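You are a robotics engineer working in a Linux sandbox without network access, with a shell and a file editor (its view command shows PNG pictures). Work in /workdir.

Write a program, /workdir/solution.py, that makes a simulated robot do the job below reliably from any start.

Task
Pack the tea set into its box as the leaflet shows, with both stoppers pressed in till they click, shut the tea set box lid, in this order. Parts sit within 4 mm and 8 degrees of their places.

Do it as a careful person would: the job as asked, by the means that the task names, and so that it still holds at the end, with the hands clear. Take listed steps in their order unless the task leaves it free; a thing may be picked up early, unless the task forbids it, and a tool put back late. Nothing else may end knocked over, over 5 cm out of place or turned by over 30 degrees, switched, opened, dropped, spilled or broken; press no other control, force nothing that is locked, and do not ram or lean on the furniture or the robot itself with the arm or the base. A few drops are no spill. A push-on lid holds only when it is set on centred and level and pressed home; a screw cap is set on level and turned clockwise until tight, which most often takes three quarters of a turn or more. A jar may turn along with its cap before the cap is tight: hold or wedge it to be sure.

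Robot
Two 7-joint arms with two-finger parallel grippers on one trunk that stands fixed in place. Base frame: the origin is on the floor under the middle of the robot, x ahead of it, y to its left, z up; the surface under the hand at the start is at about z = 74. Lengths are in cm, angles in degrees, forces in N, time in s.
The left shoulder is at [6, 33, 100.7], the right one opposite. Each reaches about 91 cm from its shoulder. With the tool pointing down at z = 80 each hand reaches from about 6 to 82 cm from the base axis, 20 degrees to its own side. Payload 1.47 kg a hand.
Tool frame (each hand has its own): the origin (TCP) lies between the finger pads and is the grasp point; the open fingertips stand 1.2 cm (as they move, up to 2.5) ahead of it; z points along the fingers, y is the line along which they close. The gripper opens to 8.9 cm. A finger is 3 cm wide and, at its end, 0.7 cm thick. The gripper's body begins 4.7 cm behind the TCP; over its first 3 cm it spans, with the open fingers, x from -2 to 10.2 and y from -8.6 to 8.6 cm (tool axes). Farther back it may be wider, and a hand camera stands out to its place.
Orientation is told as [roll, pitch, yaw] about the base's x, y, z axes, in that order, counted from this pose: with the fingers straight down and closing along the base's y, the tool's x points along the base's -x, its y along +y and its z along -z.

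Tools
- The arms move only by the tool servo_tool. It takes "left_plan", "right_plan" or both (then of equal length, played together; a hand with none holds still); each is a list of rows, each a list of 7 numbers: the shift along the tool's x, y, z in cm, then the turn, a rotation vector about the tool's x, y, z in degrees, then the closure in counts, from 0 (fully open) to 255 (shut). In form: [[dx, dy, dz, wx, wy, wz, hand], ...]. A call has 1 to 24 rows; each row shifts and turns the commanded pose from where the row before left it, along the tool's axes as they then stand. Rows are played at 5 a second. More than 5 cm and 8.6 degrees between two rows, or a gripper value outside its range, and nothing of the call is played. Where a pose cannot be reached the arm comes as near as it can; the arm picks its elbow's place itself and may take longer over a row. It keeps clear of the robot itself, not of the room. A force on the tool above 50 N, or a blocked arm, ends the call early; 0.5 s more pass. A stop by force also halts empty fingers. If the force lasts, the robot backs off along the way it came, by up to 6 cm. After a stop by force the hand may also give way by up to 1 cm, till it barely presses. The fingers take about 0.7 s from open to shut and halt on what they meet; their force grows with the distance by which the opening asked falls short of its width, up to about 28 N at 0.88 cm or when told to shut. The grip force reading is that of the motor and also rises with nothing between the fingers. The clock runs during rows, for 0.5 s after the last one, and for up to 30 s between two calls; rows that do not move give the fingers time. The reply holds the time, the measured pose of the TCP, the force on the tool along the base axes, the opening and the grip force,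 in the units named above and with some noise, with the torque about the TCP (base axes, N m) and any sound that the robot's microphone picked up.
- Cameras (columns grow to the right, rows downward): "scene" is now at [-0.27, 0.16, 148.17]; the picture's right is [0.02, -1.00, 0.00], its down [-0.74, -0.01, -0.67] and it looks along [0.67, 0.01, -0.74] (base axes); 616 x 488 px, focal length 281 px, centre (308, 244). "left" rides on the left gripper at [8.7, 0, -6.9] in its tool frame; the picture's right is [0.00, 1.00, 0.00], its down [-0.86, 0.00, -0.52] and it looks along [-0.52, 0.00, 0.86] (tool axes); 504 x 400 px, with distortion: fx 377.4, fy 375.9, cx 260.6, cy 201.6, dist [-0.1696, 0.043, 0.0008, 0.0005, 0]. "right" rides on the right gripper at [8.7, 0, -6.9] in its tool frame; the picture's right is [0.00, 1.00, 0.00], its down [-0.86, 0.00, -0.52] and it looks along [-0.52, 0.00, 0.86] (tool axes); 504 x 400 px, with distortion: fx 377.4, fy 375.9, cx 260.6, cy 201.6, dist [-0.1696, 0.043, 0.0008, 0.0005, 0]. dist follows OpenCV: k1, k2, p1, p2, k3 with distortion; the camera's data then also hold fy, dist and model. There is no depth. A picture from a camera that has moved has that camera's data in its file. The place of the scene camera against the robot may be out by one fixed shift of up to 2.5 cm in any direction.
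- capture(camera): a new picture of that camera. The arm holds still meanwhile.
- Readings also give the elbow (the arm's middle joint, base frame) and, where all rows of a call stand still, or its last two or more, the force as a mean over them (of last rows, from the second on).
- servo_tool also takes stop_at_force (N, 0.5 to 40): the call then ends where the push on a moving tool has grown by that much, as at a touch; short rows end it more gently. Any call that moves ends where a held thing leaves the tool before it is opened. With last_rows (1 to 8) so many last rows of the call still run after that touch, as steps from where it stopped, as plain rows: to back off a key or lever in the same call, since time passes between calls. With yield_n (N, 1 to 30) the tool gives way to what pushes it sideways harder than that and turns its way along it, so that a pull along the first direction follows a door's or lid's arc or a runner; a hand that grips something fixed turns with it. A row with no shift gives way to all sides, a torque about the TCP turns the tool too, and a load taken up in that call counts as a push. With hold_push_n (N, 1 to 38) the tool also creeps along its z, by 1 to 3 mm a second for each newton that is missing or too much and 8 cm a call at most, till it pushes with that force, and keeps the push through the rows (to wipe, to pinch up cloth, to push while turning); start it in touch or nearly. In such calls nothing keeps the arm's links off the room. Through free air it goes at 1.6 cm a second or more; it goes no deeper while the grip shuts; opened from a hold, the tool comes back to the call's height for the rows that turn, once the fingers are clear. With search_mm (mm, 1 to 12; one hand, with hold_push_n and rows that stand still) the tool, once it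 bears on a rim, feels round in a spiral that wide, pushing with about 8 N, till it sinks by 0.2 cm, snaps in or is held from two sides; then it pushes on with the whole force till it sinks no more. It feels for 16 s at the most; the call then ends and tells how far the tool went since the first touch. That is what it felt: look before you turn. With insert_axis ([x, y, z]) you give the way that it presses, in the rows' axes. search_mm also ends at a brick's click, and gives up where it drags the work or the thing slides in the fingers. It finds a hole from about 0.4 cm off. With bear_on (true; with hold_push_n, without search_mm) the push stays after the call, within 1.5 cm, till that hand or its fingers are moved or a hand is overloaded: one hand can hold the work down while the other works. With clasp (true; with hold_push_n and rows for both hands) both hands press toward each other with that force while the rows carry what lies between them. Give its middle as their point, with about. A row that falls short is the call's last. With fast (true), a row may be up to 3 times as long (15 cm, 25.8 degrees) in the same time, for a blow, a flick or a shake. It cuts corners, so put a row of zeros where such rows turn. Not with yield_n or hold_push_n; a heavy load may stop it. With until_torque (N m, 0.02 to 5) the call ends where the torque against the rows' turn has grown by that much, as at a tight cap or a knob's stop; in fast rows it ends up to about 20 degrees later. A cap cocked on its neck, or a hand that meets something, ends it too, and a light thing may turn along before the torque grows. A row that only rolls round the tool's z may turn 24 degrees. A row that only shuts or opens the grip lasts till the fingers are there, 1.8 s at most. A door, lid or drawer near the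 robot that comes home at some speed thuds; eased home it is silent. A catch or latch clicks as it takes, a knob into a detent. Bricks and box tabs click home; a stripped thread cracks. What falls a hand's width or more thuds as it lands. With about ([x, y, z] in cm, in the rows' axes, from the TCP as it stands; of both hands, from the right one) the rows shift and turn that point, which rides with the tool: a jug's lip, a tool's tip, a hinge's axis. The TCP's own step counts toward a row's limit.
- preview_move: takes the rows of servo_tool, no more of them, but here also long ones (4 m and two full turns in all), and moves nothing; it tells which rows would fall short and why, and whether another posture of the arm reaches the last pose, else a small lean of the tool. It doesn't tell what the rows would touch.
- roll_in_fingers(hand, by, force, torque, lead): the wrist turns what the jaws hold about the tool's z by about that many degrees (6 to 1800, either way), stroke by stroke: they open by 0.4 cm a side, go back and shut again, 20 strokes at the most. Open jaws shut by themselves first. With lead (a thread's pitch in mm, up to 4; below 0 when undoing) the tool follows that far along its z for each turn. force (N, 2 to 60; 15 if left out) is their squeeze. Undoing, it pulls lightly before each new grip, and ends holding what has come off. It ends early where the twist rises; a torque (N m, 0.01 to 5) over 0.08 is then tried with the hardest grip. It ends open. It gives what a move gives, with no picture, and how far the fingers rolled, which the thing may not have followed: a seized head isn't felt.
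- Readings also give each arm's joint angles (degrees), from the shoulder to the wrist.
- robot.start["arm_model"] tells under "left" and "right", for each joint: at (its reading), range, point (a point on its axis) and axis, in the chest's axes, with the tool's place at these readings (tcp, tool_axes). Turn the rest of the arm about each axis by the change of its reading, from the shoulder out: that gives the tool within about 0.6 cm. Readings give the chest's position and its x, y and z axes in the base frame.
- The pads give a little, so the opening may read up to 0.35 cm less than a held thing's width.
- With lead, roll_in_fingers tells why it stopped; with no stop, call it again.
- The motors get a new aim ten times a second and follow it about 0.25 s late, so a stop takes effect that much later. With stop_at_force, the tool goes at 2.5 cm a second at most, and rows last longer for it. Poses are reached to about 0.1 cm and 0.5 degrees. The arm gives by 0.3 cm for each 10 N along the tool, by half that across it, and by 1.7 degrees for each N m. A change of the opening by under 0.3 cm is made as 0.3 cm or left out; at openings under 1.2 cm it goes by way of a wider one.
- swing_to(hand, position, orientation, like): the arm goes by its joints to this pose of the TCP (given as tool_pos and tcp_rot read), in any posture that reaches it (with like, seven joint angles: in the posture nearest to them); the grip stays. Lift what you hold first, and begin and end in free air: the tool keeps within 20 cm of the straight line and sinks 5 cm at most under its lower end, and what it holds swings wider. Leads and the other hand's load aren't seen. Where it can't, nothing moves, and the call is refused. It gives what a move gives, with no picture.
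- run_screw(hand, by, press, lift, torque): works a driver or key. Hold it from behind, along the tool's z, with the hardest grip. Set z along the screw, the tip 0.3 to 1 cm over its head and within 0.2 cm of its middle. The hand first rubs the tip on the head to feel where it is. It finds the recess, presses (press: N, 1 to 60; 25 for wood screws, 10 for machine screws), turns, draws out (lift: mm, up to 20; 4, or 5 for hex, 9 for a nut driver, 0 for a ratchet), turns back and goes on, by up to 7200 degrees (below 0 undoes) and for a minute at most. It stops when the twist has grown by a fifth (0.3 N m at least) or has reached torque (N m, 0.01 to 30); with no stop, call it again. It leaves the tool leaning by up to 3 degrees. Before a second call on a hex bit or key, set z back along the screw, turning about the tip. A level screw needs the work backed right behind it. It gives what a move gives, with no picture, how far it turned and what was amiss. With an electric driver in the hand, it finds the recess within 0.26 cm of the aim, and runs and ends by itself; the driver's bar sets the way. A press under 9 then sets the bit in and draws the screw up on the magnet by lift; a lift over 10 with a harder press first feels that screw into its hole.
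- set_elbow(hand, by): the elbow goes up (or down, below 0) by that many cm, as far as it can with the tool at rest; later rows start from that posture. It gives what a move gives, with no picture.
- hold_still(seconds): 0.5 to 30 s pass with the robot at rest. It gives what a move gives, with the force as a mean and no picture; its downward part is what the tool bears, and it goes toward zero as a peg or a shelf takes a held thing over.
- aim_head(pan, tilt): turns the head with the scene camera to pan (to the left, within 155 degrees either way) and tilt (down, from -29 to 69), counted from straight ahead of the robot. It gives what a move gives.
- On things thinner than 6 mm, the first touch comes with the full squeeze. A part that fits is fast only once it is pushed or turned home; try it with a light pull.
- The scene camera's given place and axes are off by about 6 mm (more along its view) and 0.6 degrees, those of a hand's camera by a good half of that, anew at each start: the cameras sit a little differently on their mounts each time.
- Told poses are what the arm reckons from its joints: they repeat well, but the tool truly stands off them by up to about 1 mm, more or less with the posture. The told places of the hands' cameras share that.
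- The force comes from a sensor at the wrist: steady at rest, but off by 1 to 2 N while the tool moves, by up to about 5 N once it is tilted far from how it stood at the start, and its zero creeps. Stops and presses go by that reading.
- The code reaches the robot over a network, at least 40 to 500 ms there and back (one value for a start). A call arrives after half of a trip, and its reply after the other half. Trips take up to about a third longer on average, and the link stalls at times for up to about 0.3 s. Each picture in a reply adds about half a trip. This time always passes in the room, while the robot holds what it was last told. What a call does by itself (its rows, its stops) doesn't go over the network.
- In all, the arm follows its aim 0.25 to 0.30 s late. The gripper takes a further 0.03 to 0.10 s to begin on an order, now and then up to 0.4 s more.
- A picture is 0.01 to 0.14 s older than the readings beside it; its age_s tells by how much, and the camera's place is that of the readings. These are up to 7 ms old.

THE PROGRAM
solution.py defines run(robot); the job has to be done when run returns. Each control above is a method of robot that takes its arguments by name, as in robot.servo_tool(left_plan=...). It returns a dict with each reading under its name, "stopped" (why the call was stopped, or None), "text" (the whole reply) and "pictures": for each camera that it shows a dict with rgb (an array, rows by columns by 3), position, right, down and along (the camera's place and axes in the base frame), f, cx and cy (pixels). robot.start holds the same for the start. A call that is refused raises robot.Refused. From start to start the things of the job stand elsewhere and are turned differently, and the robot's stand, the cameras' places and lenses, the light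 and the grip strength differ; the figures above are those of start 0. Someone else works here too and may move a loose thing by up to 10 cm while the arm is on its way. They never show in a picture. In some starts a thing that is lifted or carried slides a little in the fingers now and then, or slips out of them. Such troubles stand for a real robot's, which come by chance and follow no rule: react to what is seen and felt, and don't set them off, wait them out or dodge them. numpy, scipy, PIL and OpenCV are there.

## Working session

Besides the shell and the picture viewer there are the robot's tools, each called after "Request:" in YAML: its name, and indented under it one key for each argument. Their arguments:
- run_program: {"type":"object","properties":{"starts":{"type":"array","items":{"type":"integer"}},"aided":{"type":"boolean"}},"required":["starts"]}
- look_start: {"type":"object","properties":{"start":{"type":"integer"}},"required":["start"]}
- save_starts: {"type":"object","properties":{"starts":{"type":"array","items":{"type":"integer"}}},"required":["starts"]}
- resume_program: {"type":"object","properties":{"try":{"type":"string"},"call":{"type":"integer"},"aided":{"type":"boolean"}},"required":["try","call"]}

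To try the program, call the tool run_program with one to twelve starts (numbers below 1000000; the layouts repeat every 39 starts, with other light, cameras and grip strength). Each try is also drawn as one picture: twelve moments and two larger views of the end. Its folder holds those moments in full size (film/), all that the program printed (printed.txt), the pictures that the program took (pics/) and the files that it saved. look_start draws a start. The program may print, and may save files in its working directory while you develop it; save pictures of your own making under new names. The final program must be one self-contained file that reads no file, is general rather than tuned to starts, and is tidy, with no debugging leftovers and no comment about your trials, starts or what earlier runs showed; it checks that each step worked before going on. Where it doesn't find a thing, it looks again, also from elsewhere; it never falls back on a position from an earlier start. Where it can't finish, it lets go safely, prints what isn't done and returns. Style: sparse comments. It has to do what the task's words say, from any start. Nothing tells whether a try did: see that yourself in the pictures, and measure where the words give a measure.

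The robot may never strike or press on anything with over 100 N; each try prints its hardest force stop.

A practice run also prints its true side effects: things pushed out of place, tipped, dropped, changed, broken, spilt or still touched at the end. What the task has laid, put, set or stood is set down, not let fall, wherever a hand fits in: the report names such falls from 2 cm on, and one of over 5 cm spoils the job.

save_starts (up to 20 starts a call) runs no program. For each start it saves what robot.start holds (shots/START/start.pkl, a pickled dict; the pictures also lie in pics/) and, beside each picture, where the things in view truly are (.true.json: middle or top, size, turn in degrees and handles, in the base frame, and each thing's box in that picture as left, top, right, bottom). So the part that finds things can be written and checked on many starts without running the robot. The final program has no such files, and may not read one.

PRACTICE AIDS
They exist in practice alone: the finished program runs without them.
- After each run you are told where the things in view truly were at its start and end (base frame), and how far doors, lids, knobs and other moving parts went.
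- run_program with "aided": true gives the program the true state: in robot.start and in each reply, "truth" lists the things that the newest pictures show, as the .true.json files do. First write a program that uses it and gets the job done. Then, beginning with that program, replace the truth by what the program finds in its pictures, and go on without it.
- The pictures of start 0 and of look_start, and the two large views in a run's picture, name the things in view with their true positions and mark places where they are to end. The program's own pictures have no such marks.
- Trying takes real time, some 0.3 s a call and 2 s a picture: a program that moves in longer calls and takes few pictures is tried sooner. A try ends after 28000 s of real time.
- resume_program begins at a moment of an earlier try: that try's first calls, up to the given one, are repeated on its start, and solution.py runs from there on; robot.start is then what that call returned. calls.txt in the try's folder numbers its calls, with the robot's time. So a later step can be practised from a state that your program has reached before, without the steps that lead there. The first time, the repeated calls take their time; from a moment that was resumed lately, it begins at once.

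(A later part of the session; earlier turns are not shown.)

```bash
cd /workdir; sed -n 1,380p src/g_job.py
```

```text
# ---------------------------------------------------------------- the job

RESETTINGS = 4      # how often a part that does not sit well is taken up again
YIELDING = 0.03     # cm by which the hand gives way to the lid for each N


class Packer:
    def __init__(self, robot):
        self.robot, self.world = robot, World()
        self.arms = [Arm(robot, side) for side in SIDES]
        self.planner = Planner(self.world, self.arms)
        self.head_error, self.tries, self.resettings = np.zeros(3), Counter(), Counter()
        self.origins = {}       # for each arm, the part that it took last and how
        self.lowering = []      # the moves that have lowered the lid
        self.leading = None     # the move of the hand that took the lid last
        self.recent = []        # the views since a part was last taken
        self.examined = []      # (kind, place) where a fallen part was looked for
        self.fell = {}          # where a part of each kind has last left the hand by itself

    def free_arms(self):
        return [arm for arm in self.arms if arm not in self.planner.holds]

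    # Moving and looking

    def go(self, arm, goal, opening=None):
        opening = arm.opening if opening is None else opening
        arm.grip(min(opening, arm.opening))
        for posture in self.planner.route(arm, goal):
            stopped = arm.swing(posture)
            if stopped or norm(arm.pose[:3, 3] - posture[1][:3, 3]) > 1.5:
                raise Mishap(f'the {arm.side} hand did not arrive: {stopped}')
        arm.grip(opening)

    def park(self, arm):
        if arm not in self.planner.holds and norm(arm.state[:3] - arm.home[:3]) > 3:
            self.go(arm, arm.home)

    def travel(self, arm, goal, opening=None):
        for other in set(self.arms) - {arm}:
            self.park(other)
        self.go(arm, goal, opening)

    def look(self, arm):
        view = arm.look()
        view.solids = self.world.solids()
        for holder, balls in self.planner.holds.items():
            if holder is not arm:
                view.cover_balls(balls[:, :3], balls[:, 3] - 1.5)
        self.recent = self.recent[-40:] + [view]
        return view

    def viewpoints(self, arm, targets, distance):
        """Free states, at random, from which the hand's camera looks at the targets."""
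        random = self.planner.random
        states = np.c_[np.zeros((len(targets), 3)), random.uniform(-180, 180, len(targets)),
                       random.choice([0, 15, 31, 31, 45, 60, 75], len(targets))]
        camera = tool_frame(states) @ CAMERA
        states = arm.chain.unwound(shifted(states, targets - distance * camera[:, :3, 2] - camera[:, :3, 3]))
        states = states[(states[:, 2] > TABLE + 11) & (np.abs(states[:, 3] - arm.chain.azimuth(states)) < 150)]
        return states[self.planner.room(arm, states, OPEN, least=3) > 3] if len(states) else states

    def imagine(self, arm, state):
        return arm.wide_view.but(pose=tool_frame(state) @ CAMERA, solids=self.world.solids())

    def look_from_head(self):
        picture = self.robot.capture(camera='scene')['pictures']['scene']
        scene = View(picture, np.median(View(picture).tone[..., :2], (0, 1)))
        scene.pose = frame(self.head_error) @ scene.told
        return scene

    def spot_box(self):
        """Find the open box with the head's camera, which is turned if it has to be."""
        for aim in (None, (0, 45), (25, 45), (-25, 45), (0, 30)):
            if aim:
                self.robot.aim_head(pan=aim[0], tilt=aim[1])
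            scene = self.look_from_head()
            box, _, match = find_box(scene)
            if match > 0.75:
                return scene, box
        raise Mishap('the open box was not found')

    def prepare(self):
        for arm in self.arms[::-1]:
            arm.swing(arm.posture_at(arm.home))
            arm.wide_view = arm.look()
        scene, box = self.spot_box()
        self.world.box = box
        self.world.furnish(scene)
        views = []
        for arm in self.arms:
            views += self.calibrate(arm)
            self.head_error = self.world.box[:3, 3] - box[:3, 3]
            scene.pose = frame(self.head_error) @ scene.told
            self.world.furnish(scene)
        for view in views:
            view.solids = self.world.solids()
            self.world.note(view)

    def calibrate(self, arm):
        """Look at the box from several sides, to find both it and how the camera sits on the hand."""
        world, views, boxes, headings = self.world, [], [], []
        for distance in (36, 21, 33, 21, 30, 36):
            targets = apply(world.box, self.planner.random.uniform((-9, -8, FOAM), (9, 3, FOAM), (400, 3)))
            edges = apply(world.box, BOX_EDGES[::8, 0])

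            def merit(state):
                new = min((abs(wrap(state[3] - other)) for other in headings), default=0)
                return np.sqrt(self.imagine(arm, state).shows(edges).mean()) * (60 + new) - 0.3 * abs(state[4] - 20)

            state = max(self.viewpoints(arm, targets, distance), key=merit, default=None)
            if state is None:
                continue
            self.travel(arm, state, OPEN)
            view = self.look(arm)
            view.solids = view.solids[1:]
            box, agree = find_pockets(view, world.box, 1.2 if views else 4.5)
            if agree > 0.4:
                world.box = box
                views.append(view)
                boxes.append(box)
                headings.append(state[3])
            if len(views) == 4:
                break
        if len(views) < 2:
            raise Mishap(f'the {arm.side} camera could not make out the box')
        arm.eye, world.box = fit_mount(views, boxes)
        around = apply(world.box, outline(rectangle(-23, 23, -16, 11, 0), 1, True)[:, 0])
        for view in views:
            view.solids = world.solids()
        tints = np.vstack([view.sample(view.project(around[view.shows(around)]))[:, :2] for view in views])
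        cast = np.median(np.r_[tints[norm(tints) < 0.22], [(0, 0)]], 0)
        arm.balance = arm.balance + cast
        for view in views:
            view.tone[..., :2] -= cast
        return views

    def survey(self, enough, passes=1):
        """Look over the table till enough() holds or nothing is left to see."""
        world = self.world
        for _ in range(20):
            doubtful = [part.at for part in world.loose() if not part.sure and world.missing()[part.kind]]
            wanted = np.vstack([world.cells[(world.seen < passes) & world.on_table(world.cells, 2)][::3], *doubtful * 60])
            if enough() or not len(wanted):
                break
            options = []
            for arm in self.free_arms():
                targets = self.planner.random.choice(wanted, 450)
                for state in self.viewpoints(arm, targets, 35 if passes == 1 else 27)[:90]:
                    effort = 150 + norm((state - arm.state) * [1, 1, 1, 0.2, 0.4]) + 0.7 * abs(state[4] - 31)
                    gain = world.in_view(self.imagine(arm, state), wanted).sum()
                    options.append((gain / effort, arm, state))
            merit, arm, state = max(options, key=lambda option: option[0], default=(0, None, None))
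            if merit == 0:
                break
            self.travel(arm, state, OPEN)
            world.note(self.look(arm))
        return enough()

    def close_up(self, point, distance=22, besides=()):
        """A picture of a place from near by: from above, or from another side than these views."""
        def effort(arm, state):
            along = (tool_frame(state) @ CAMERA)[:3, 2]
            askew = max((100 * along @ view.pose[:3, 2] for view in besides), default=0.5 * abs(state[4] - 31))
            return norm((state - arm.state) * [1, 1, 1, 0.2, 0.4]) + 4 * askew

        for farther in (0, 5, 10, 17):
            options = [(arm, state) for arm in self.free_arms()
                       for state in self.viewpoints(arm, np.tile(point, (300, 1)), distance + farther)
                       if self.world.in_view(self.imagine(arm, state), point[None])[0]]
            if options:
                arm, state = min(options, key=lambda option: effort(*option))
                self.travel(arm, state, OPEN)
                return self.look(arm)
        raise Mishap('no hand can get a close look')

    def refit_box(self, view, load=None):
        world, covered = self.world, view.covered.copy()
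        for part in world.parts + [load] * bool(load):
            view.paint(apply(part.pose, part.kind.hull), covered, grow=3)
        view = view.but(covered=covered, solids=view.solids[1:])
        if view.shows(apply(world.box, BOX_EDGES[:, 0])).sum() > 30:
            box, agree = follow_box(view, world.box)
            if agree > 0.5:
                world.set_box(box)
                world.checked = False
            elif agree < 0.35 and not world.checked:
                world.in_doubt = True
                raise Mishap('the box is not where it was')

    def check_box(self):
        """See from the head where the box stands and at which angle its lid rests."""
        world = self.world
        for arm in self.arms:
            self.park(arm)
        box, world.angle, match = find_box(self.look_from_head(), world.box, world.rest)
        if match > 0.8 and norm(twist(inverse(world.box) @ box) * [1, 1, 0, 0, 0, 0.3]) > 1:
            world.set_box(box)
        world.in_doubt, world.checked = False, True

    # Taking and putting

    def reach_for(self, part, target):
        """Bring a hand over the part and look at it from there. Gives the way to move it."""
        for looks in range(5):
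            way = self.planner.way(part, target, self.free_arms())
            if way is None:
                raise Mishap(f'no grip for the {part.kind.name}')
            hover = shifted(way.take, UP * HOVER)
            if looks and norm((way.arm.state - hover) * [1, 1, 1, 0.06, 0.06]) < 1.5:
                break
            self.travel(way.arm, hover, part.gape)
            if looks < 4:
                self.inspect(self.look(way.arm), part)
            if looks == 0 and not part.turn_seen:
                self.inspect(self.close_up(part.at + UP * part.kind.height, 17), part)
        return way

    def inspect(self, view, part):
        kind = part.kind
        if not self.world.on_table(part.at):
            self.measure([view], part, 0.02)
            return
        sightings = judge(view, [(other, part.pose) for other in KINDS if other.colour == kind.colour])
        if sightings:
            part.weight = 0
            self.world.update(part, view, sightings)
        if not any(one.kind is kind and one.score > 0.35 for one in sightings):
            self.world.forget(part, 14)
            self.world.note(view)
        if part.kind is not kind or part not in self.world.parts:
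            raise Mishap(f'the {kind.name} is not where it was seen')

    def take(self, part, way):
        arm, kind, world = way.arm, part.kind, self.world
        arm.align(shifted(way.take, UP * 3))
        if arm.line(way.take, 0.5, stop_at_force=6) and arm.state[2] > way.take[2] + 0.3:
            self.give_way(arm, way.take, f'the fingers met something at the {kind.name}')
        arm.grip(part.width - SQUEEZE)
        width = float(arm.read('opening'))
        if not part.width - 0.6 < width < part.width + 0.5:
            empty = width < arm.opening + 0.2
            if empty or world.on_table(part.at):
                world.mirages += [(kind, part.at)] * empty
                world.forget(part, 14)
            arm.grip(part.gape)
            self.give_way(arm, way.take, f'the fingers missed the {kind.name}')
        tool = arm.pose
        across = (part.at - tool[:3, 3]) @ tool[:3, 1] * tool[:3, 1]
        turn = wrap(arm.state[3] - yaw_of(part.pose), 180) if kind is SCOOP else 0
        arm.load = Part(kind, inverse(tool) @ frame(-across) @ part.pose @ frame(turn=turn))
        world.parts.remove(part)
        self.origins[arm], self.recent = (part, way), []
        if stopped := arm.line(shifted(way.take, UP * HOVER), 1.0):
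            raise Mishap(f'lifting the {kind.name} was stopped: {stopped}')

    def give_way(self, arm, state, reason):
        self.planner.setbacks.append((arm, state))
        arm.line(shifted(arm.state, UP * (state[2] + HOVER - arm.state[2])))
        raise Mishap(reason)

    def sight_load(self, arm, jolted):
        """Measure how the held part sits in the fingers. Gives the picture and the part's pose."""
        view, tool, load = self.look(arm), arm.pose, arm.load
        kind, width = load.kind, float(arm.read('opening'))
        if not arm.holds_load():
            raise Mishap(f'the {kind.name} slipped out of the fingers')
        tip = tip_ahead(width)
        fingers = [cuboid(tool, (-1.55, 1.55), y, (tip - 5, tip + 0.05))
                   for y in ((width / 2, width / 2 + 1.3), (-width / 2 - 1.3, -width / 2))]
        close, pose = [view.but(covered=0 * view.covered, solids=fingers)], tool @ load.pose
        pads, turn = frame(apply(pose, UP * kind.contact), arm.state[3]), bool(kind.period)
        rough = fit_part(close, kind, pose, (0.5, 0.1, 0.5, 1, 5, 0), (1.0, 0.5, 0.2), False, pads)[0]
        firm, slid = (fit_part(close, kind, start, (0.08, 0.05, 0.05, 0.3, 1 + 2 * jolted, 2 * turn), (0.25, 0.15, 0.1), True, pads)
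                      for start in (pose, rough))
        pose, agree = slid if slid[1] > firm[1] + 0.15 else firm
        if agree > 0.4:
            load.pose = inverse(tool) @ pose
        return view, Part(kind, tool @ load.pose)

    def aim(self, arm, target, heading):
        """The state at which the held part stands upright at the target."""
        held, period = arm.load.pose, arm.load.kind.period
        state = np.array([0, 0, 0, heading, upright_tilt(held)])
        if period:
            state[3] += wrap(yaw_of(target) - yaw_of(tool_frame(state) @ held), period)
        return shifted(state, target[:3, 3] - (tool_frame(state) @ held)[:3, 3])

    def put(self, way, seat):
        """Lower the held part into its seat, feeling past any rim that it meets."""
        arm, world, kind = way.arm, self.world, seat.kind
        arm.sounds, nudge = '', np.zeros(3)
        for attempt in range(5):
            self.refit_box(*self.sight_load(arm, attempt > 0))
            target = world.seat_pose(seat)
            if seat.host:
                host = next(part for part in world.parts if part.kind is seat.host)
                target[:2, 3] = apply(host.pose, seat.at)[:2]
            goal = shifted(self.aim(arm, target, way.put[3]), nudge)
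            goal[2] = max(goal[2], way.put[2] + way.short - (0.1 if way.short else 1))
            depth = 1.0 if seat.host else FOAM - seat.at[2]
            if stopped := arm.align(shifted(goal, UP * (depth + 0.5 - way.short))):
                raise Mishap(f'lowering the {kind.name} was stopped: {stopped}')
            margin = 0.45 if kind in STOPPERS or way.short else 0.2
            away = self.feel_down(arm, shifted(goal, UP * margin), apply(target, UP * depth))
            if away is not None:
                nudge += 0.16 * away
            elif self.press_home(arm, shifted(goal, UP * min(way.put[2] + way.short - goal[2], 0))):
                part = Part(kind, target, seat=seat)
                self.release(arm, part)
                return part
            arm.line(shifted(goal, UP * HOVER), 1.0)
        self.give_way(arm, goal, f'the {kind.name} does not go into its place')

    def feel_down(self, arm, goal, mouth):
        """Go down to the goal. If the load bears on a rim on the way, gives the way off that rim."""
        free = arm.wrench(mouth)
        for _ in range(3):
            if arm.line(goal, 0.25, stop_at_force=3.5):
                arm.line(shifted(arm.state, -0.25 * UP))
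            force, torque = arm.wrench(mouth) - free
            if arm.state[2] < goal[2] + 0.2 and force[2] < 1 + 0.7 * norm(force[:2]):
                return None
            if norm(force) > 1.2:
                break
        away = force * [1, 1, 0] + np.cross(torque, UP) / arm.load.kind.extent
        return away / max(norm(away), 0.3)

    def press_home(self, arm, goal):
        if arm.load.kind not in STOPPERS:
            arm.line(goal, 0.25, stop_at_force=2)
            return True
        for force in (13, 19, 25):
            if 'snap' not in arm.sounds:
                arm.line(shifted(goal, -UP * force / 8), 0.15, stop_at_force=force)
        return 'snap' in arm.sounds

    def release(self, arm, part):
        self.world.parts.append(part)
        arm.let_go()

    def measure(self, views, part, rise):
        """Fit a part that is in the box. Gives the share of its edges that agree."""
        kind, world, boxes = part.kind, self.world, []
        for view in views:
            self.refit_box(view)
            boxes.append(world.box)
        foam = cuboid(world.box, (-HALF_X, HALF_X), (-HALF_Y, HALF_Y), (0, FOAM))
        views = [view.but(pose=world.box @ inverse(box) @ view.pose, solids=view.solids + [foam])
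                 for view, box in zip(views, boxes)]
        spread = (0.3, 0.3, rise, 2, 2 * len(views), 4 * (kind is SCOOP))
        part.pose, agree = fit_part(views, kind, part.pose, spread, (0.5, 0.25, 0.12))
        for view in views if len(kind.marks) else ():
            turned, clarity = turn_of(view, kind, part.pose)
            if clarity * view.scale(part.at) > 1.8:
                part.turn_to(yaw_of(turned), clarity * view.scale(part.at))
        return agree

    def sits_well(self, arm, part):
        """Whether a packed part is as the leaflet shows. In any doubt, a look from another side decides."""
        kind, views = part.kind, [self.look(arm)]

        def well():
            part.pose, part.turn_weight = self.world.seat_pose(part.seat), 0
            agree = self.measure(views, part, 0.12 * len(views))
            off = inverse(self.world.seat_pose(part.seat)) @ part.pose
            end_on_rim = kind is SCOOP and abs(off[2, 0]) > sin(1.7)
            return (agree > 0.4 and norm(off[:3, 3]) < 0.38 and lean_of(off) < 5 and not end_on_rim
                    and abs(wrap(yaw_of(off), kind.period or 1)) < (12 if kind is POT_LID else 5.5))

        if well() and part.turn_seen and kind not in (SCOOP, PITCHER):
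            return True
        with suppress(Mishap):
            views.append(self.close_up(part.at + UP * kind.belly, 19, views))
        return well()

    def carry(self, way):
        try:
            self.go(way.arm, shifted(way.put, UP * HOVER))
```

```bash
cd /workdir; sed -n 380,730p src/g_job.py
```

```text
            self.go(way.arm, shifted(way.put, UP * HOVER))
        except Mishap:
            if way.arm.holds_load():
                self.planner.setbacks.append((way.arm, way.put))
            raise

    def pack(self, part, seat):
        way = self.reach_for(part, self.world.seat_pose(seat))
        self.take(part, way)
        self.carry(way)
        part = self.put(way, seat)
        if not self.sits_well(way.arm, part) and part.kind not in STOPPERS:
            part.seat, part.trust = None, 1.0
            raise Mishap(f'the {part.kind.name} does not sit well')

    def stage(self, part, seat):
        """Move the part to a place on the table from which it can be packed."""
        if way := self.planner.righting(part, self.free_arms()):
            self.travel(way.arm, shifted(way.take, UP * HOVER), part.gape)
        elif (target := self.planner.staging(part, self.free_arms(), seat)) is not None:
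            way = self.reach_for(part, target)
        else:
            return self.tow(part)
        self.take(part, way)
        self.carry(way)
        self.set_down(way.arm, part, way.put)
        return True

    def make_room(self, wanted):
        """Move away a part that stands close by."""
        near = [part for part in self.world.loose() if part is not wanted and part.sure and self.seat_for(part)
                and norm(part.at - wanted.at) < wanted.kind.extent + 9]
        return any(self.stage(part, self.seat_for(part)) for part in sorted(near, key=lambda part: norm(part.at - wanted.at)))

    def tow(self, part):
        """Pull and turn a scoop that cannot be gripped as it lies."""
        planner, world, arms = self.planner, self.world, self.free_arms()
        if not planner.towing(part, arms):
            return False
        world.note(self.close_up(part.at))
        for _ in range(4):
            part = next(iter(world.loose(SCOOP)), None)
            if not (plan := part and planner.taking_cost(part, arms) == np.inf and planner.towing(part, arms)):
                break
            arm, states = plan
            self.travel(arm, states[0], 0)
            on_top = arm.line(states[1], 0.4, stop_at_force=2)
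            lift = arm.state[2] - states[1, 2] - 0.35 if on_top else 0
            if arm.follow(tool_frame(shifted(states[1:], UP * lift)), stop_at_force=12):
                planner.setbacks.append((arm, states[1]))
            arm.line(shifted(arm.state, UP * 3))
            world.forget(part, 14)
            world.note(self.close_up(part.at))
        return True

    def set_down(self, arm, part, goal):
        arm.line(shifted(goal, UP * 1.5), 1.0)
        arm.line(goal, 0.25, stop_at_force=3)
        pose = arm.pose @ arm.load.pose
        if part.toppled:
            arm.let_go()
            return self.seek(arm, replace(part, pose=pose))
        part.pose = frame([*pose[:2, 3], TABLE], yaw_of(pose) if part.kind.period else 0)
        part.weight = part.turn_weight = 0
        part.trust = 1.0
        self.release(arm, part)
        self.world.note(self.look(arm))

    # The lid

    def sight_lid(self, arm):
        world, view = self.world, self.look(arm)
        self.refit_box(view)
        if self.planner.holds:
            world.angle = follow_lid(view, world.box, world.angle, 10)
        elif world.angle:
            angle = follow_lid(view, world.box, world.angle, 28)
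            world.angle = world.rest = angle if angle < LID_OPEN - 6 else LID_OPEN

    def take_lid(self, move):
        arm, world, handle, move.shy = move.arm, self.world, move.handle, 0
        self.travel(arm, backed_off(move.state(world.box, world.angle), HOVER), handle.gape)
        self.sight_lid(arm)
        if self.planner.holds and abs(world.angle - move.angles[0]) > 2:
            self.lead_lid(self.leading, move.angles[0])
            self.sight_lid(arm)
        state = move.state(world.box, world.angle)
        arm.align(backed_off(state, 2.5))
        move.idle = arm.read('wrist_force')
        if arm.line(state, 0.5, stop_at_force=3):
            move.shy = min(norm((arm.state - state)[:3]) + 0.2, 0.7)
            arm.line(move.state(world.box, world.angle), 0.5, stop_at_force=3)
        if norm((arm.state - state)[:3]) < 0.9:
            arm.grip(max(handle.width - 0.6, 0.1))
        self.check_lid(move, 'the fingers missed the lid')
        self.planner.holds[arm], self.leading = arm.balls(arm.posture), move

    def check_lid(self, move, reason, failed=False):
        if failed or abs(move.arm.read('opening') - move.handle.width) > 0.2:
            self.planner.setbacks.append((move.arm, move.arm.state))
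            self.let_lid_go(move.arm)
            self.world.in_doubt = not self.planner.holds
            raise Mishap(reason)

    def let_lid_go(self, arm):
        arm.grip(min(arm.opening + 2.2, OPEN))
        self.planner.holds.pop(arm, None)
        self.lowering = self.lowering if self.planner.holds else []
        arm.line(backed_off(arm.state, HOVER), 1.0)

    def lead_lid(self, move, end):
        """Turn the held lid to this angle. The box is light, so the hand yields to any pull in the lid's plane."""
        world, arm = self.world, move.arm

        def axes(angle):
            return lid_frame(world.box, angle)[:3, :3]

        give = (arm.state - move.state(world.box, world.angle))[:3] @ axes(world.angle)
        angles = np.linspace(world.angle, end, 2 + int(abs(end - world.angle) / 4))[1:]
        for stretch in np.array_split(angles, (len(angles) + 1) // 2):
            stopped = arm.follow(tool_frame([shifted(move.state(world.box, a), axes(a) @ give) for a in stretch]))
            world.angle = stretch[-1]
            self.check_lid(move, 'the lid got away from the hand', stopped)
            pull = (arm.read('wrist_force') - move.idle) @ axes(world.angle)
            give += np.clip(YIELDING * pull, -0.3, 0.3) * [1, 1, 0]
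        self.planner.holds[arm] = arm.balls(arm.posture)

    def swing_lid(self, move):
        """Take the lid through the move; the hand keeps hold of it unless it ends open or shut."""
        world, arm, end = self.world, move.arm, move.angles[-1]
        for other in set(self.arms) - {arm}:
            if other in self.planner.holds:
                self.let_lid_go(other)
            self.park(other)
        self.lead_lid(move, np.clip(end, 4, LID_OPEN - 2))
        if end == 0:
            aside = (arm.state - move.state(world.box, world.angle))[:3] * [1, 1, 0]
            arm.follow(tool_frame([shifted(move.state(world.box, a), aside) for a in np.linspace(3.6, -0.8, 16)]), stop_at_force=7)
            self.check_lid(move, 'something keeps the lid from shutting', arm.state[2] > move.state(world.box, 2.8)[2])
        world.angle = end
        if end in (0, LID_OPEN):
            self.let_lid_go(arm)
        if end == LID_OPEN:
            self.sight_lid(arm)

    def lower_lid(self, moves):
        for move in moves:
            self.take_lid(move)
            self.lowering.append(move)
            self.swing_lid(move)

    def raise_lid(self):
        """Play backward the moves that have lowered the lid."""
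        while self.lowering:
            move = self.lowering[-1].reversed()
            if move.arm not in self.planner.holds:
                self.take_lid(move)
            self.swing_lid(move)
            self.lowering = self.lowering[:-1]

    def seat_for(self, part):
        return next((seat for seat in self.world.empty_seats() if seat.kind is part.kind), None)

    def blocked(self, wanted):
        """This part, and those that the open lid keeps from being taken or would rest on."""
        planner, world = self.planner, self.world
        with planner.supposing(LID_OPEN, {}):
            return [part for part in world.loose() if part is wanted or (part.sure and self.seat_for(part) and (
                world.under_lid(part) or planner.taking_cost(part, self.arms) == np.inf))]

    def fetch_blocked(self, wanted=None):
        """While one hand holds the lid down, the other brings out what stands behind it."""
        tried = []
        for _ in range(len(self.blocked(wanted)) + 3):
            if parts := [part for part in self.blocked(wanted) if part not in tried]:
                tried.append(min(parts, key=lambda part: self.planner.taking_cost(part, self.free_arms())))
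                self.attempt(self.stage, tried[-1], self.seat_for(tried[-1]))
                self.survey(lambda: not self.world.missing(), 0)

    def clear_behind_lid(self, wanted):
        planner, blocked, options = self.planner, self.blocked(wanted), []
        for moves, angle, holds in planner.lowerings():
            with planner.supposing(angle, holds):
                arms = self.free_arms()
                if (planner.staging(wanted, arms, self.seat_for(wanted)) is not None
                        or planner.towing(wanted, arms) or planner.righting(wanted, arms)):
                    effort = sum(min(planner.taking_cost(part, arms), 5) for part in blocked)
                    options.append((effort + sum(move.cost + 2 for move in moves), moves))
        if options:
            self.lower_lid(min(options, key=lambda option: option[0])[1])
            self.fetch_blocked(wanted)
            self.raise_lid()
        return bool(options)

    def bring_lid_to(self, angle):
        self.raise_lid()
        if self.world.in_doubt:
            self.check_box()
        if bool(self.world.angle) != bool(angle):
            moves = self.planner.lid_moves(self.arms, 0)
            if not moves:
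                raise Mishap('no grip on the lid')
            if angle:
                self.lowering = moves
                self.raise_lid()
            else:
                self.lower_lid(moves)
            self.check_box()
            if bool(self.world.angle) != bool(angle):
                raise Mishap('the lid did not stay where it was led')

    # The whole

    def find(self, kind):
        """Loose parts of this kind; looks for them if none is known."""
        world = self.world

        def known():
            return any(part.sure for part in world.loose(kind))

        if not any(self.survey(known, passes) for passes in range(3)):
            lowest = {tuple(holds): moves for moves, _, holds in list(self.planner.lowerings())[::-1]}
            for moves in sorted(lowest.values(), key=len):
                if not known() and world.hidden_by_lid():
                    self.lower_lid(moves)
                    self.survey(known, 2)
                    self.fetch_blocked()
                    self.raise_lid()
        if not known() and not self.examine(kind, self.fell.get(kind, world.box[:3, 3])):
            world.seen[:] = 0
            self.survey(known)
        return [part for part in world.loose(kind) if part.sure] or world.loose(kind)

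    def fill(self, seat):
        parts = self.find(seat.kind)
        if not parts:
            self.tries[seat] += 2
            raise Mishap(f'no {seat.kind.name} was found')
        if inside := [part for part in parts if norm(part.at - self.world.seat_pose(seat)[:3, 3]) < 0.8 and not part.toppled]:
            self.resettings[seat] += 1
            if self.resettings[seat] > RESETTINGS:
                inside[0].seat = seat
                return
        parts = inside or [part for part in parts if not self.world.on_table(part.at)] or parts
        ways = {part: way for part in parts if (way := self.planner.way(part, self.world.seat_pose(seat), self.arms))}
        if ways:
            self.pack(min(ways, key=lambda part: ways[part].cost), seat)
        elif not any(self.stage(part, seat) or self.clear_behind_lid(part) or self.make_room(part) for part in parts):
            self.survey(lambda: False)
            raise Mishap(f'the {seat.kind.name} cannot be reached')

    def recover(self, arm):
        """Empty the hand: set its part back where it was taken, or look for one that has slipped out."""
        if arm.load is None:
            return
        part, way = self.origins[arm]
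        if arm.holds_load():
            with suppress(Mishap):
                self.go(arm, shifted(way.take, UP * HOVER))
                return self.set_down(arm, part, way.take)
        if arm.holds_load():
            arm.line(shifted(arm.state, UP * (way.take[2] - arm.state[2])), 0.5, stop_at_force=3)
            return self.release(arm, replace(part, pose=arm.pose @ arm.load.pose))
        lost, arm.load = replace(part, pose=arm.pose @ arm.load.pose), None
        self.seek(arm, lost)

    def seek(self, arm, lost):
        """See where and how a part has come to rest that was last known in this hand."""
        world, self.fell[lost.kind], self.recent, self.examined = self.world, lost.at, [], []
        world.forget(lost, 20)
        arm.line(shifted(arm.state, UP * 5))
        self.close_up(np.array([*lost.at[:2], TABLE + FOAM]), 30)
        if not self.examine(lost.kind, lost.at) and (seat := self.seat_for(lost)) and seat.host:
            # On its host it is hard to tell from the host's neck, so the fingers will try there.
            if norm((world.seat_pose(seat)[:3, 3] - lost.at)[:2]) < 5:
                world.parts.append(Part(lost.kind, world.seat_pose(seat), {lost.kind: 1e3}, 1.0))

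    def examine(self, kind, near):
        """Look from several sides at what could be a fallen part. Gives whether it was found."""
        world = self.world
        points = np.reshape(world.strays(self.recent, kind), (-1, 3))
        for _ in range(4):
            for other, tried in self.examined:
                points = points[(norm(points - tried) > 3) | (other is not kind)]
            if not len(points):
                break
            sightings = (norm(points[:, None] - points) < 2.5).sum(1)
            point, views = points[(norm(points - near) / 12 - np.log(sightings)).argmin()], []
            self.examined.append((kind, point))
            with suppress(Mishap):
                for _ in range(3):
                    views.append(self.close_up(point + 2 * UP, 21, views))
            pose, match = any_way_up(views, kind, point, world.on_table(point)) if views else (None, 0)
            if match > 0.33:
                for place in (world.seat_pose(seat)[:3, 3] for seat in world.empty_seats() if seat.kind is kind):
                    if lean_of(pose) < 12 and norm((place - pose[:3, 3])[:2]) < 0.7:
                        pose = frame(place, yaw_of(pose))
                part = Part(kind, pose, {kind: 1e3}, 1.0)
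                world.parts = [other for other in world.parts if other.seat or not within(other.at, [part])] + [part]
                world.note(views[0])
                return True
        return False

    def attempt(self, step, *arguments):
        """Whether the step went through. If not, the hands are emptied."""
        try:
            step(*arguments)
        except Exception as mishap:
            print(f'Setback: {mishap}')
            for arm in self.arms:
                with suppress(Exception):
                    self.recover(arm)
            return False
        return True

    def work(self):
        world, tries = self.world, self.tries
        if not any(self.attempt(self.prepare) for _ in range(2)):
            return
        self.attempt(self.survey, lambda: not world.missing())
        for limit in (7, 12):
            while seat := next((seat for seat in world.empty_seats() if tries[seat] < limit and world.ready_for(seat)), None):
                tries[seat] += 1
                if self.attempt(self.bring_lid_to, LID_OPEN):
                    self.attempt(self.fill, seat)
        for _ in range(0 if world.empty_seats() else 5):
            self.attempt(self.bring_lid_to, 0)

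    def finish(self):
        """Let go of everything, take the hands away and tell what is not done."""
        for arm in self.arms:
            self.attempt(self.recover, arm)
        self.attempt(self.raise_lid)
        for arm in self.arms:
            if arm in self.planner.holds:
                self.attempt(self.let_lid_go, arm)
            self.attempt(self.park, arm)
        undone = [f'the {seat.kind.name} is not packed' for seat in self.world.empty_seats()]
        undone += [f'the {seat.kind.name} may not sit right' for seat, count in self.resettings.items() if count > RESETTINGS]
        undone += ['the lid is not shut'] * bool(self.world.angle or self.world.in_doubt)
        print('Not done: ' + '; '.join(undone) if undone else 'The tea set is packed and the lid is shut.')


def run(robot):
    packer = Packer(robot)
    try:
        packer.work()
    finally:
        packer.finish()
```

```bash
cd /workdir; cat src/b_arm.py; cat src/d_scene.py
```

```text
# ---------------------------------------------------------------- the arms

CAMERA = np.array([[0, -0.856, -0.517, 8.7], [1, 0, 0, 0], [0, -0.517, 0.856, -6.9], [0, 0, 0, 1]])


def tip_ahead(opening):
    return float(np.interp(opening, [0, 1.88, 3.68, 5.4, 7.2, OPEN], [2.45, 2.52, 2.45, 2.21, 1.8, 1.21]))


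def finger_balls(opening):
    """Balls (x, y, z, radius) that fill both fingers, in the tool frame."""
    y, tip = opening / 2, tip_ahead(opening)
    elbow = np.array([np.interp(opening, [0, 3.7, OPEN], [4.0, 5.6, 7.4]), tip - 7.6])
    knuckle = np.array([y + 1.2, tip - 4.7])
    balls = [(x, y + 0.35, tip - h, 0.38) for x in (-1.25, 0, 1.25) for h in (0.35, 1.3, 2.4, 3.6)]
    balls += [(x, y + 0.85, tip - h, 0.42) for x in (-0.5, 0.5) for h in (1.25, 2.2, 3.2)]
    balls += [(x, *knuckle, 1.0) for x in (-0.6, 0.6)]
    balls += [(0, *(knuckle + elbow) / 2, 1.5), (0, *elbow, 1.7)]
    return np.r_[balls, np.multiply(balls, [1, -1, 1, 1])]


BODY_BALLS = np.array([(0.2, y, -7.2, 3.1) for y in (-2.6, 0, 2.6)] +
                      [(0, y, z, 4.0) for y in (-1.4, 1.4) for z in (-10.5, -13.5)] +
                      [(0, 0, z, 4.9) for z in (-17, -21, -25)] +
                      [(-4.6, 0, -9.3, 2.4), (-4.6, 0, -11.2, 2.4), (9.2, 0, -8.5, 2.5), (6.3, 0, -10.5, 1.6)])


class Chain:
    """Kinematics of one arm, solved for the posture with the elbow up."""

    def __init__(self, start, side):
        model = start['arm_model'][side]
        chest = frame(start['chest position'])
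        chest[:3, :3] = np.transpose(start['chest axes'])
        self.rest, self.range = np.radians(model['at']), np.radians(model['range'])
        self.points = apply(chest, model['point'])
        self.axes = np.array(model['axis']) @ chest[:3, :3].T
        self.axes /= norm(self.axes)[:, None]
        self.cross = np.array([np.cross(np.eye(3), a) for a in self.axes])
        self.tcp = apply(chest, model['tcp'])
        self.tool = Rotation.from_matrix(chest[:3, :3] @ np.transpose(model['tool_axes'])).as_matrix()
        self.shoulder = self.points[0]

    def forward(self, q):
        turn = (q - self.rest)[..., None, None]
        steps = np.eye(3) + np.sin(turn) * self.cross + (1 - np.cos(turn)) * (self.cross @ self.cross)
        R, t = np.tile(np.eye(3), (len(q), 1, 1)), np.zeros((len(q), 3))
        points, axes = np.empty((2, len(q), 7, 3))
        for i in range(7):
            points[:, i], axes[:, i] = R @ self.points[i] + t, R @ self.axes[i]
            R = R @ steps[:, i]
            t = points[:, i] - R @ self.points[i]
        return R @ self.tcp + t, R @ self.tool, points, axes

    def azimuth(self, states):
        wrist = backed_off(states, 24.7)[..., :3] - self.shoulder
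        return np.degrees(np.arctan2(wrist[..., 1], np.maximum(wrist[..., 0], 3)))

    def unwound(self, states):
        """The same states, with the heading that the last joint can reach without a full turn."""
        states, azimuth = np.array(states, float), self.azimuth(states)
        states[..., 3] = azimuth + wrap(states[..., 3] - azimuth)
        return states

    def guess(self, states, T):
        upper, fore, offset = 29.77, 35.12, 7.6
        azimuth = self.azimuth(states)
        wrist = T[:, :3, 3] - 24.7 * T[:, :3, 2] - self.shoulder
        lean = np.arctan2(T[:, 0, 2] * cos(azimuth) + T[:, 1, 2] * sin(azimuth), -T[:, 2, 2])
        out, up = norm(wrist[:, :2]) - offset * np.cos(lean), wrist[:, 2] - offset * np.sin(lean)
        d = np.clip(np.hypot(out, up), 14, 64)
        q = np.zeros((len(T), 7))
        q[:, 0] = np.radians(azimuth) * self.axes[0, 2]
        q[:, 1] = np.arctan2(out, up) - np.arccos((upper**2 + d**2 - fore**2) / (2 * upper * d)) - 0.177
        q[:, 3] = np.pi + 0.4 - np.arccos((upper**2 + fore**2 - d**2) / (2 * upper * fore))
        q[:, 5] = np.pi - lean - q[:, 1] - q[:, 3]
        q[:, 6] = np.radians(azimuth - states[:, 3]) * np.sign(self.axes[6] @ self.tool[:, 2])
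        return q

    def solve(self, states):
        """Joint angles for the states, and whether each is well within the arm's range."""
        T = tool_frame(states)
        q = self.guess(states, T)
        for _ in range(10):
            tcp, R, points, axes = self.forward(q)
            error = np.c_[(T[:, :3, 3] - tcp) / 30,
                          Rotation.from_matrix(T[:, :3, :3] @ R.transpose(0, 2, 1)).as_rotvec()]
            if np.abs(error).max() < 1e-3:
                break
            J = np.concatenate([np.cross(axes, tcp[:, None] - points) / 30, axes], 2)
            J[:, 2] = 0
            step = np.linalg.solve(J @ J.transpose(0, 2, 1) + 5e-4 * np.eye(7), J @ error[..., None])[..., 0]
            q += step * np.minimum(1, 0.5 / (np.abs(step).max(1, keepdims=True) + 1e-9))
        inside = (q > self.range[:, 0] + 0.12) & (q < self.range[:, 1] - 0.12)
        return q, (norm(error) < 0.005) & inside.all(1) & (q[:, 3] > 0.62) & (q[:, 5] > 0.2)

    def balls(self, q):
        """Balls along the upper arm, forearm and wrist."""
        points = self.forward(q)[2]
        share = np.linspace(0, 1, 8)[:, None]
        centres = np.concatenate([points[:, None, 1] + share[3:] * (points[:, None, 3] - points[:, None, 1]),
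                                  points[:, None, 3] + share[1:] * (points[:, None, 5] - points[:, None, 3])], 1)
        return centres, np.full(centres.shape[1], 6.5)

    def sweep(self, a, b):
        """Joint angles and tool poses on a swing from one (joints, pose) to another."""
        count = 2 + int(norm((b[0] - a[0]) * [70, 70, 50, 55, 30, 30, 14]) / 1.5)
        share = np.linspace(0, 1, count)[:, None]
        q = a[0] + share * (b[0] - a[0])
        tcp, R = self.forward(q)[:2]
        poses = np.tile(np.eye(4), (count, 1, 1))
        poses[:, :3, :3] = R
        poses[:, :3, 3] = tcp + (1 - share) * (a[1][:3, 3] - tcp[0]) + share * (b[1][:3, 3] - tcp[-1])
        return q, poses


class Arm:
    def __init__(self, robot, side):
        self.robot, self.side, self.reading = robot, side, robot.start
        self.chain = Chain(robot.start, side)
        self.home = np.array([28, 48 * SIDES[side], 112, 10 * SIDES[side], 10.0])
        self.aimed, self.opening, self.load, self.trail = self.pose, OPEN, None, []
        self.sounds, self.bumped = '', None
        self.eye, self.balance, self.wide_view = np.zeros(6), np.zeros(2), None

    def read(self, name):
        return np.array(self.reading[f'{self.side}_{name}'], float)

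    @property
    def pose(self):
        T = frame(self.read('tool_pos'))
        T[:3, :3] = Rotation.from_euler('xyz', self.read('tcp_rot'), degrees=True).as_matrix() @ DOWN
        return T

    @property
    def state(self):
        T = self.pose
        return self.chain.unwound([*T[:3, 3], bearing(T[:2, 1]) + 90, np.degrees(np.arctan2(T[2, 0], -T[2, 2]))])

    @property
    def posture(self):
        return np.radians(self.read('joint angles')), self.pose

    def wrench(self, about):
        """The force on the tool, and its torque about a point in N cm."""
        force = self.read('wrist_force')
        return np.array([force, 100 * self.read('moment') + np.cross(self.pose[:3, 3] - about, force)])

    def posture_at(self, state):
        return self.chain.solve(state[None])[0][0], tool_frame(state)

    def balls(self, posture):
        """The room that the arm takes up."""
        links, radii = self.chain.balls(posture[0][None])
        hand = np.r_[BODY_BALLS, [(0, y, -2, 4) for y in (-2.5, 2.5)]]
        return np.r_[np.c_[links[0], radii + 1.5], np.c_[apply(posture[1], hand[:, :3]), hand[:, 3] + 1.5]]

    def swing(self, posture):
        """Move by the joints or, after a bump, gently in rows. Gives the reason if the move was stopped."""
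        joints, T = posture
        self.trail.append(self.state)
        if not self.bumped:
            with suppress(self.robot.Refused):
                self.reading = self.robot.swing_to(
                    hand=self.side, position=T[:3, 3].tolist(), like=np.degrees(joints).tolist(),
                    orientation=Rotation.from_matrix(T[:3, :3] @ DOWN).as_euler('xyz', degrees=True).tolist())
                self.bumped = self.reading['stopped']
                self.aimed = self.pose if self.bumped else T
                return self.bumped
        self.bumped = self.follow(np.r_[self.chain.sweep(self.posture, posture)[1][1:], [T]], stop_at_force=12)
        return self.bumped

    def play(self, rows, **options):
        closure = float(np.clip(255 * (1 - self.opening / OPEN), 0, 255))
        plan = [[*map(float, row), closure] for row in rows]
        self.reading = self.robot.servo_tool(**{f'{self.side}_plan': plan}, **options)
        self.sounds += ''.join(line for line in self.reading['text'].splitlines() if line.startswith('heard'))
        if self.reading['stopped']:
            self.aimed = self.pose
        return self.reading['stopped']

    def follow(self, poses, **options):
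        """Move through the poses. Gives the reason if the move was stopped."""
        for first in range(0, len(poses), 23):
            rows = []
            for goal in poses[first:first + 23]:
                row = twist(inverse(self.aimed) @ goal)
                rows.append(row / max(1, norm(row[:3]) / 4.9, norm(row[3:]) / 8.5))
                self.aimed = self.aimed @ frame(rows[-1][:3], rows[-1][3:])
            if stopped := self.play(rows + [np.zeros(6)], **options):
                return stopped
            if norm(twist(inverse(self.aimed) @ self.pose) * [1, 1, 1, 0.2, 0.2, 0.2]) > 0.6:
                self.aimed = self.pose
        return None

    def line(self, goal, step=1.0, **options):
        return self.follow(tool_frame(between(self.state, self.chain.unwound(goal), step, 4)), **options)

    def align(self, goal):
        """Come to rest exactly at the goal."""
        for _ in range(2):
            if stopped := self.line(goal):
                return stopped
            if norm(twist(inverse(self.aimed) @ self.pose) * [1, 1, 1, 0.1, 0.1, 0.1]) < 0.13:
                break
            self.play(np.zeros((1, 6)))
            self.aimed = self.pose
        return None

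    def grip(self, opening):
        if abs(opening - self.opening) > 0.01:
            self.opening = opening
            self.play(np.zeros((1, 6)))

    def let_go(self):
        self.grip(min(self.opening + SQUEEZE + LEEWAY, OPEN))
        self.load = None
        self.line(shifted(self.state, UP * HOVER))

    def holds_load(self):
        return self.load is not None and self.read('opening') > self.opening + 0.3

    def look(self):
        view = View(self.robot.capture(camera=self.side)['pictures'][self.side], self.balance)
        view.mount(self.eye)
        balls = finger_balls(float(self.read('opening')))
        view.cover_balls(apply(self.pose, balls[:, :3]), balls[:, 3] + 0.15)
        return view


# ---------------------------------------------------------------- the scene from the head

def box_solids(box, angle):
    """What of the box blocks the view."""
    lid, length, wall = lid_frame(box, angle), 2 * HALF_Y, LID_WALL
    across, deep = (-HALF_X, HALF_X), (0, LID_DEPTH)
    return [cuboid(box, across, (-HALF_Y, HALF_Y), (0, FOAM - 0.7)),
            cuboid(lid, across, (0, length), (LID_DEPTH - wall, LID_DEPTH)),
            cuboid(lid, across, (0, wall), deep), cuboid(lid, across, (length - wall, length), deep),
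            cuboid(lid, (-HALF_X, wall - HALF_X), (0, length), deep),
            cuboid(lid, (HALF_X - wall, HALF_X), (0, length), deep)]


def box_corners(box, angle):
    return (apply(box, grid((-HALF_X, HALF_X), (-HALF_Y, HALF_Y), (0, RIM))),
            apply(lid_frame(box, angle), grid((-HALF_X, HALF_X), (0, 2 * HALF_Y), (0, LID_DEPTH))))


def box_coloured(view):
    tone = view.tone
    return ((tone[..., 0] < -0.45) | (tone[..., 1] > 0.5)) & (tone[..., 2] > 3.4)


def box_drawn(view, box, angle):
    drawn = np.zeros(view.covered.shape, np.uint8)
    for corners in box_corners(box, angle):
        view.paint(corners, drawn)
    return drawn > 0


def find_box(view, near=None, rest=LID_OPEN):
    """The box's pose and lid's angle that best cover the picture's red and yellow, and how well they do."""
    labels, count = ndimage.label(ndimage.binary_opening(ndimage.binary_fill_holes(box_coloured(view)), iterations=2))
    if near is None:
        yellow, red = (np.bincount(labels[where], minlength=count + 2)[1:]
                       for where in (view.tone[..., 1] > 0.6, view.tone[..., 0] < -0.6))
        mask = labels == np.minimum(10 * yellow, red).argmax() + 1
    else:
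        pieces = np.isin(labels, labels[box_drawn(view, near, 0) & (labels > 0)])
        mask = ndimage.binary_fill_holes(ndimage.binary_closing(pieces, iterations=16))
    if not mask.any():
        return frame(), LID_OPEN, 0.0

    def mismatch(x, angle):
        drawn = box_drawn(view, frame((x[0], x[1], TABLE), x[2]), angle)
        return -np.count_nonzero(mask & drawn) / np.count_nonzero(mask | drawn)

    def settle(seed, angle):
        options = dict(initial_simplex=seed + np.diag([4, 4, 12, 0])[:, :3], xatol=0.1, fatol=0.002)
        result = minimize(mismatch, seed, angle, method='Nelder-Mead', options=options)
        return frame((*result.x[:2], TABLE), result.x[2]), angle, -result.fun

    if near is None:
        x, y, _ = view.point_at(np.argwhere(mask).mean(0)[::-1], TABLE + 8)[0]
        fits = [settle((x + 7 * sin(a), y - 7 * cos(a), a), LID_OPEN) for a in range(0, 360, 30)]
    else:
        fits = [settle((*near[:2, 3], yaw_of(near)), angle) for angle in (0, rest)]
    return max(fits, key=lambda found: found[2])


def find_table(view, box):
    """Where the table ends toward the robot and on the left."""
    def darkening(points, columns):
        light = np.median(view.sample(view.project(points), outside=0)[:, 2].reshape(-1, columns), 1)
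        return ((light[:-4] - light[4:]) * (light[4:] > 0)).argmax() + 2

    xs, ys = np.arange(box[0, 3] - 10, 12, -0.5), np.arange(box[1, 3] + 22, box[1, 3] + 65, 0.5)
    front = xs[darkening(grid(xs, np.linspace(-40, 35, 40), [TABLE]), 40)]
    return front, ys[darkening(grid(ys, front + np.linspace(2, 25, 20), [TABLE])[:, [1, 0, 2]], 20)]


def find_leaflet(view, box, back):
    """The leaflet that stands along the table's back: with its y toward the wall."""
    edges = outline(LEAFLET, 2)
    best = np.array([back - 13, box[1, 3], -90])
    for steps in ((np.arange(-5, 4.1), np.arange(-62, 63), (-3, 0, 3)), [np.arange(-1.5, 1.6, 0.5)] * 3):
        options = best + grid(*steps)
        poses = np.array([frame((x, y, TABLE), a) for x, y, a in options])
        pixels, normals = on_screen(view, edges, poses)
        inside, outside = view.sample(pixels - 1.5 * normals), view.sample(pixels + 1.5 * normals)
        step = np.clip(inside[..., 2] - outside[..., 2], -0.05, 0.2) * (norm(inside[..., :2]) < 0.15)
        step[(norm(inside[..., :2]) > 0.4) | (norm(outside[..., :2]) > 0.4)] = 0.03
        best = options[np.nan_to_num(step).mean(1).argmax()]
    return frame((*best[:2], TABLE), best[2])
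```

```bash
cd /workdir; sed -n 1,363p src/a_models.py | sed -n 1,130p
```

```text
"""Pack the tea set into its box as the leaflet shows, then shut the lid.

Units are cm, degrees and N. A tool state is (x, y, z, heading, tilt): the TCP, the compass
direction of the hand's camera side, and how far the fingers swing up toward that side.
"""
import copy
import itertools
from collections import Counter
from contextlib import contextmanager, suppress
from dataclasses import dataclass, field, replace

import cv2
import numpy as np
from scipy import ndimage
from scipy.optimize import minimize
from scipy.sparse.csgraph import dijkstra
from scipy.spatial.transform import Rotation

TABLE, TABLE_DEPTH = 74.0, 70.0
UP = np.array([0.0, 0.0, 1.0])
DOWN = np.diag([-1.0, 1.0, -1.0])
SIDES = {'left': 1, 'right': -1}
OPEN, HOVER = 8.88, 4.0
SQUEEZE, LEEWAY = 1.0, 1.2      # by how much the fingers shut past a part's width, and open beyond it


class Mishap(Exception):
    """A step did not work out."""


# ---------------------------------------------------------------- geometry

def sin(a):
    return np.sin(np.radians(a))


def cos(a):
    return np.cos(np.radians(a))


def wrap(a, period=360):
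    return (a + period / 2) % period - period / 2


def bearing(v):
    return np.degrees(np.arctan2(v[..., 1], v[..., 0]))


def norm(v):
    return np.linalg.norm(v, axis=-1)


def grid(*axes):
    return np.stack(np.meshgrid(*axes, indexing='ij'), -1).reshape(-1, len(axes)).astype(float)


def frame(position=(0, 0, 0), turn=(0, 0, 0)):
    """4x4 transform from a position and a rotation vector, or a turn about z."""
    T = np.eye(4)
    T[:3, 3] = position
    T[:3, :3] = cv2.Rodrigues(np.radians(UP * turn if np.isscalar(turn) else np.array(turn, float)))[0]
    return T


def apply(T, points):
    return np.asarray(points, float) @ np.swapaxes(T[..., :3, :3], -1, -2) + (
        T[:3, 3] if T.ndim == 2 else T[:, None, :3, 3])


def inverse(T):
    return np.linalg.inv(T)


def twist(T):
    return np.r_[T[:3, 3], Rotation.from_matrix(T[:3, :3]).as_rotvec(degrees=True)]


def yaw_of(T):
    return float(bearing(T[:2, 0]))


def lean_of(T):
    return float(np.degrees(np.arccos(np.clip(T[2, 2], -1, 1))))


def tool_frame(state):
    state = np.asarray(state, float)
    ch, sh, ct, st = cos(state[..., 3]), sin(state[..., 3]), cos(state[..., 4]), sin(state[..., 4])
    T = np.zeros(state.shape[:-1] + (4, 4))
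    T[..., :3, 0] = np.stack([ch * ct, sh * ct, st], -1)
    T[..., :3, 1] = np.stack([sh, -ch, 0 * sh], -1)
    T[..., :3, 2] = np.stack([ch * st, sh * st, -ct], -1)
    T[..., :3, 3] = state[..., :3]
    T[..., 3, 3] = 1
    return T


def shifted(state, by):
    out = np.array(state, float)
    out[..., :3] += by
    return out


def backed_off(state, distance):
    return shifted(state, -distance * tool_frame(state)[..., :3, 2])


def between(a, b, step, turn):
    """States after a up to b, no farther apart than step and turn."""
    d = np.subtract(b, a)
    n = int(np.ceil(max(norm(d[:3]) / step, norm(d[3:]) / turn, 1e-6)))
    return a + np.arange(1, n + 1)[:, None] / n * d


def circle(r, z, n=32, centre=(0, 0)):
    a = np.arange(n) * 360 / n
    return np.c_[centre[0] + r * cos(a), centre[1] + r * sin(a), np.full(n, z)]


def outline(corners, step=None, closed=True):
    """Edge samples (point, tangent) along a polygon whose inside lies to its left."""
    corners = np.array(corners, float)
    if step is None:
        tangent = np.roll(corners, -1, 0) - np.roll(corners, 1, 0) if closed else np.gradient(corners, axis=0)
        return np.stack([corners, tangent / norm(tangent)[:, None]], 1)
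    ends = zip(corners, np.roll(corners, -1, 0) if closed else corners[1:])
    return np.array([(a + (b - a) * (i + 0.5) / n, (b - a) / norm(b - a)) for a, b in ends
                     for n in [int(np.ceil(norm(b - a) / step))] for i in range(n)])
```

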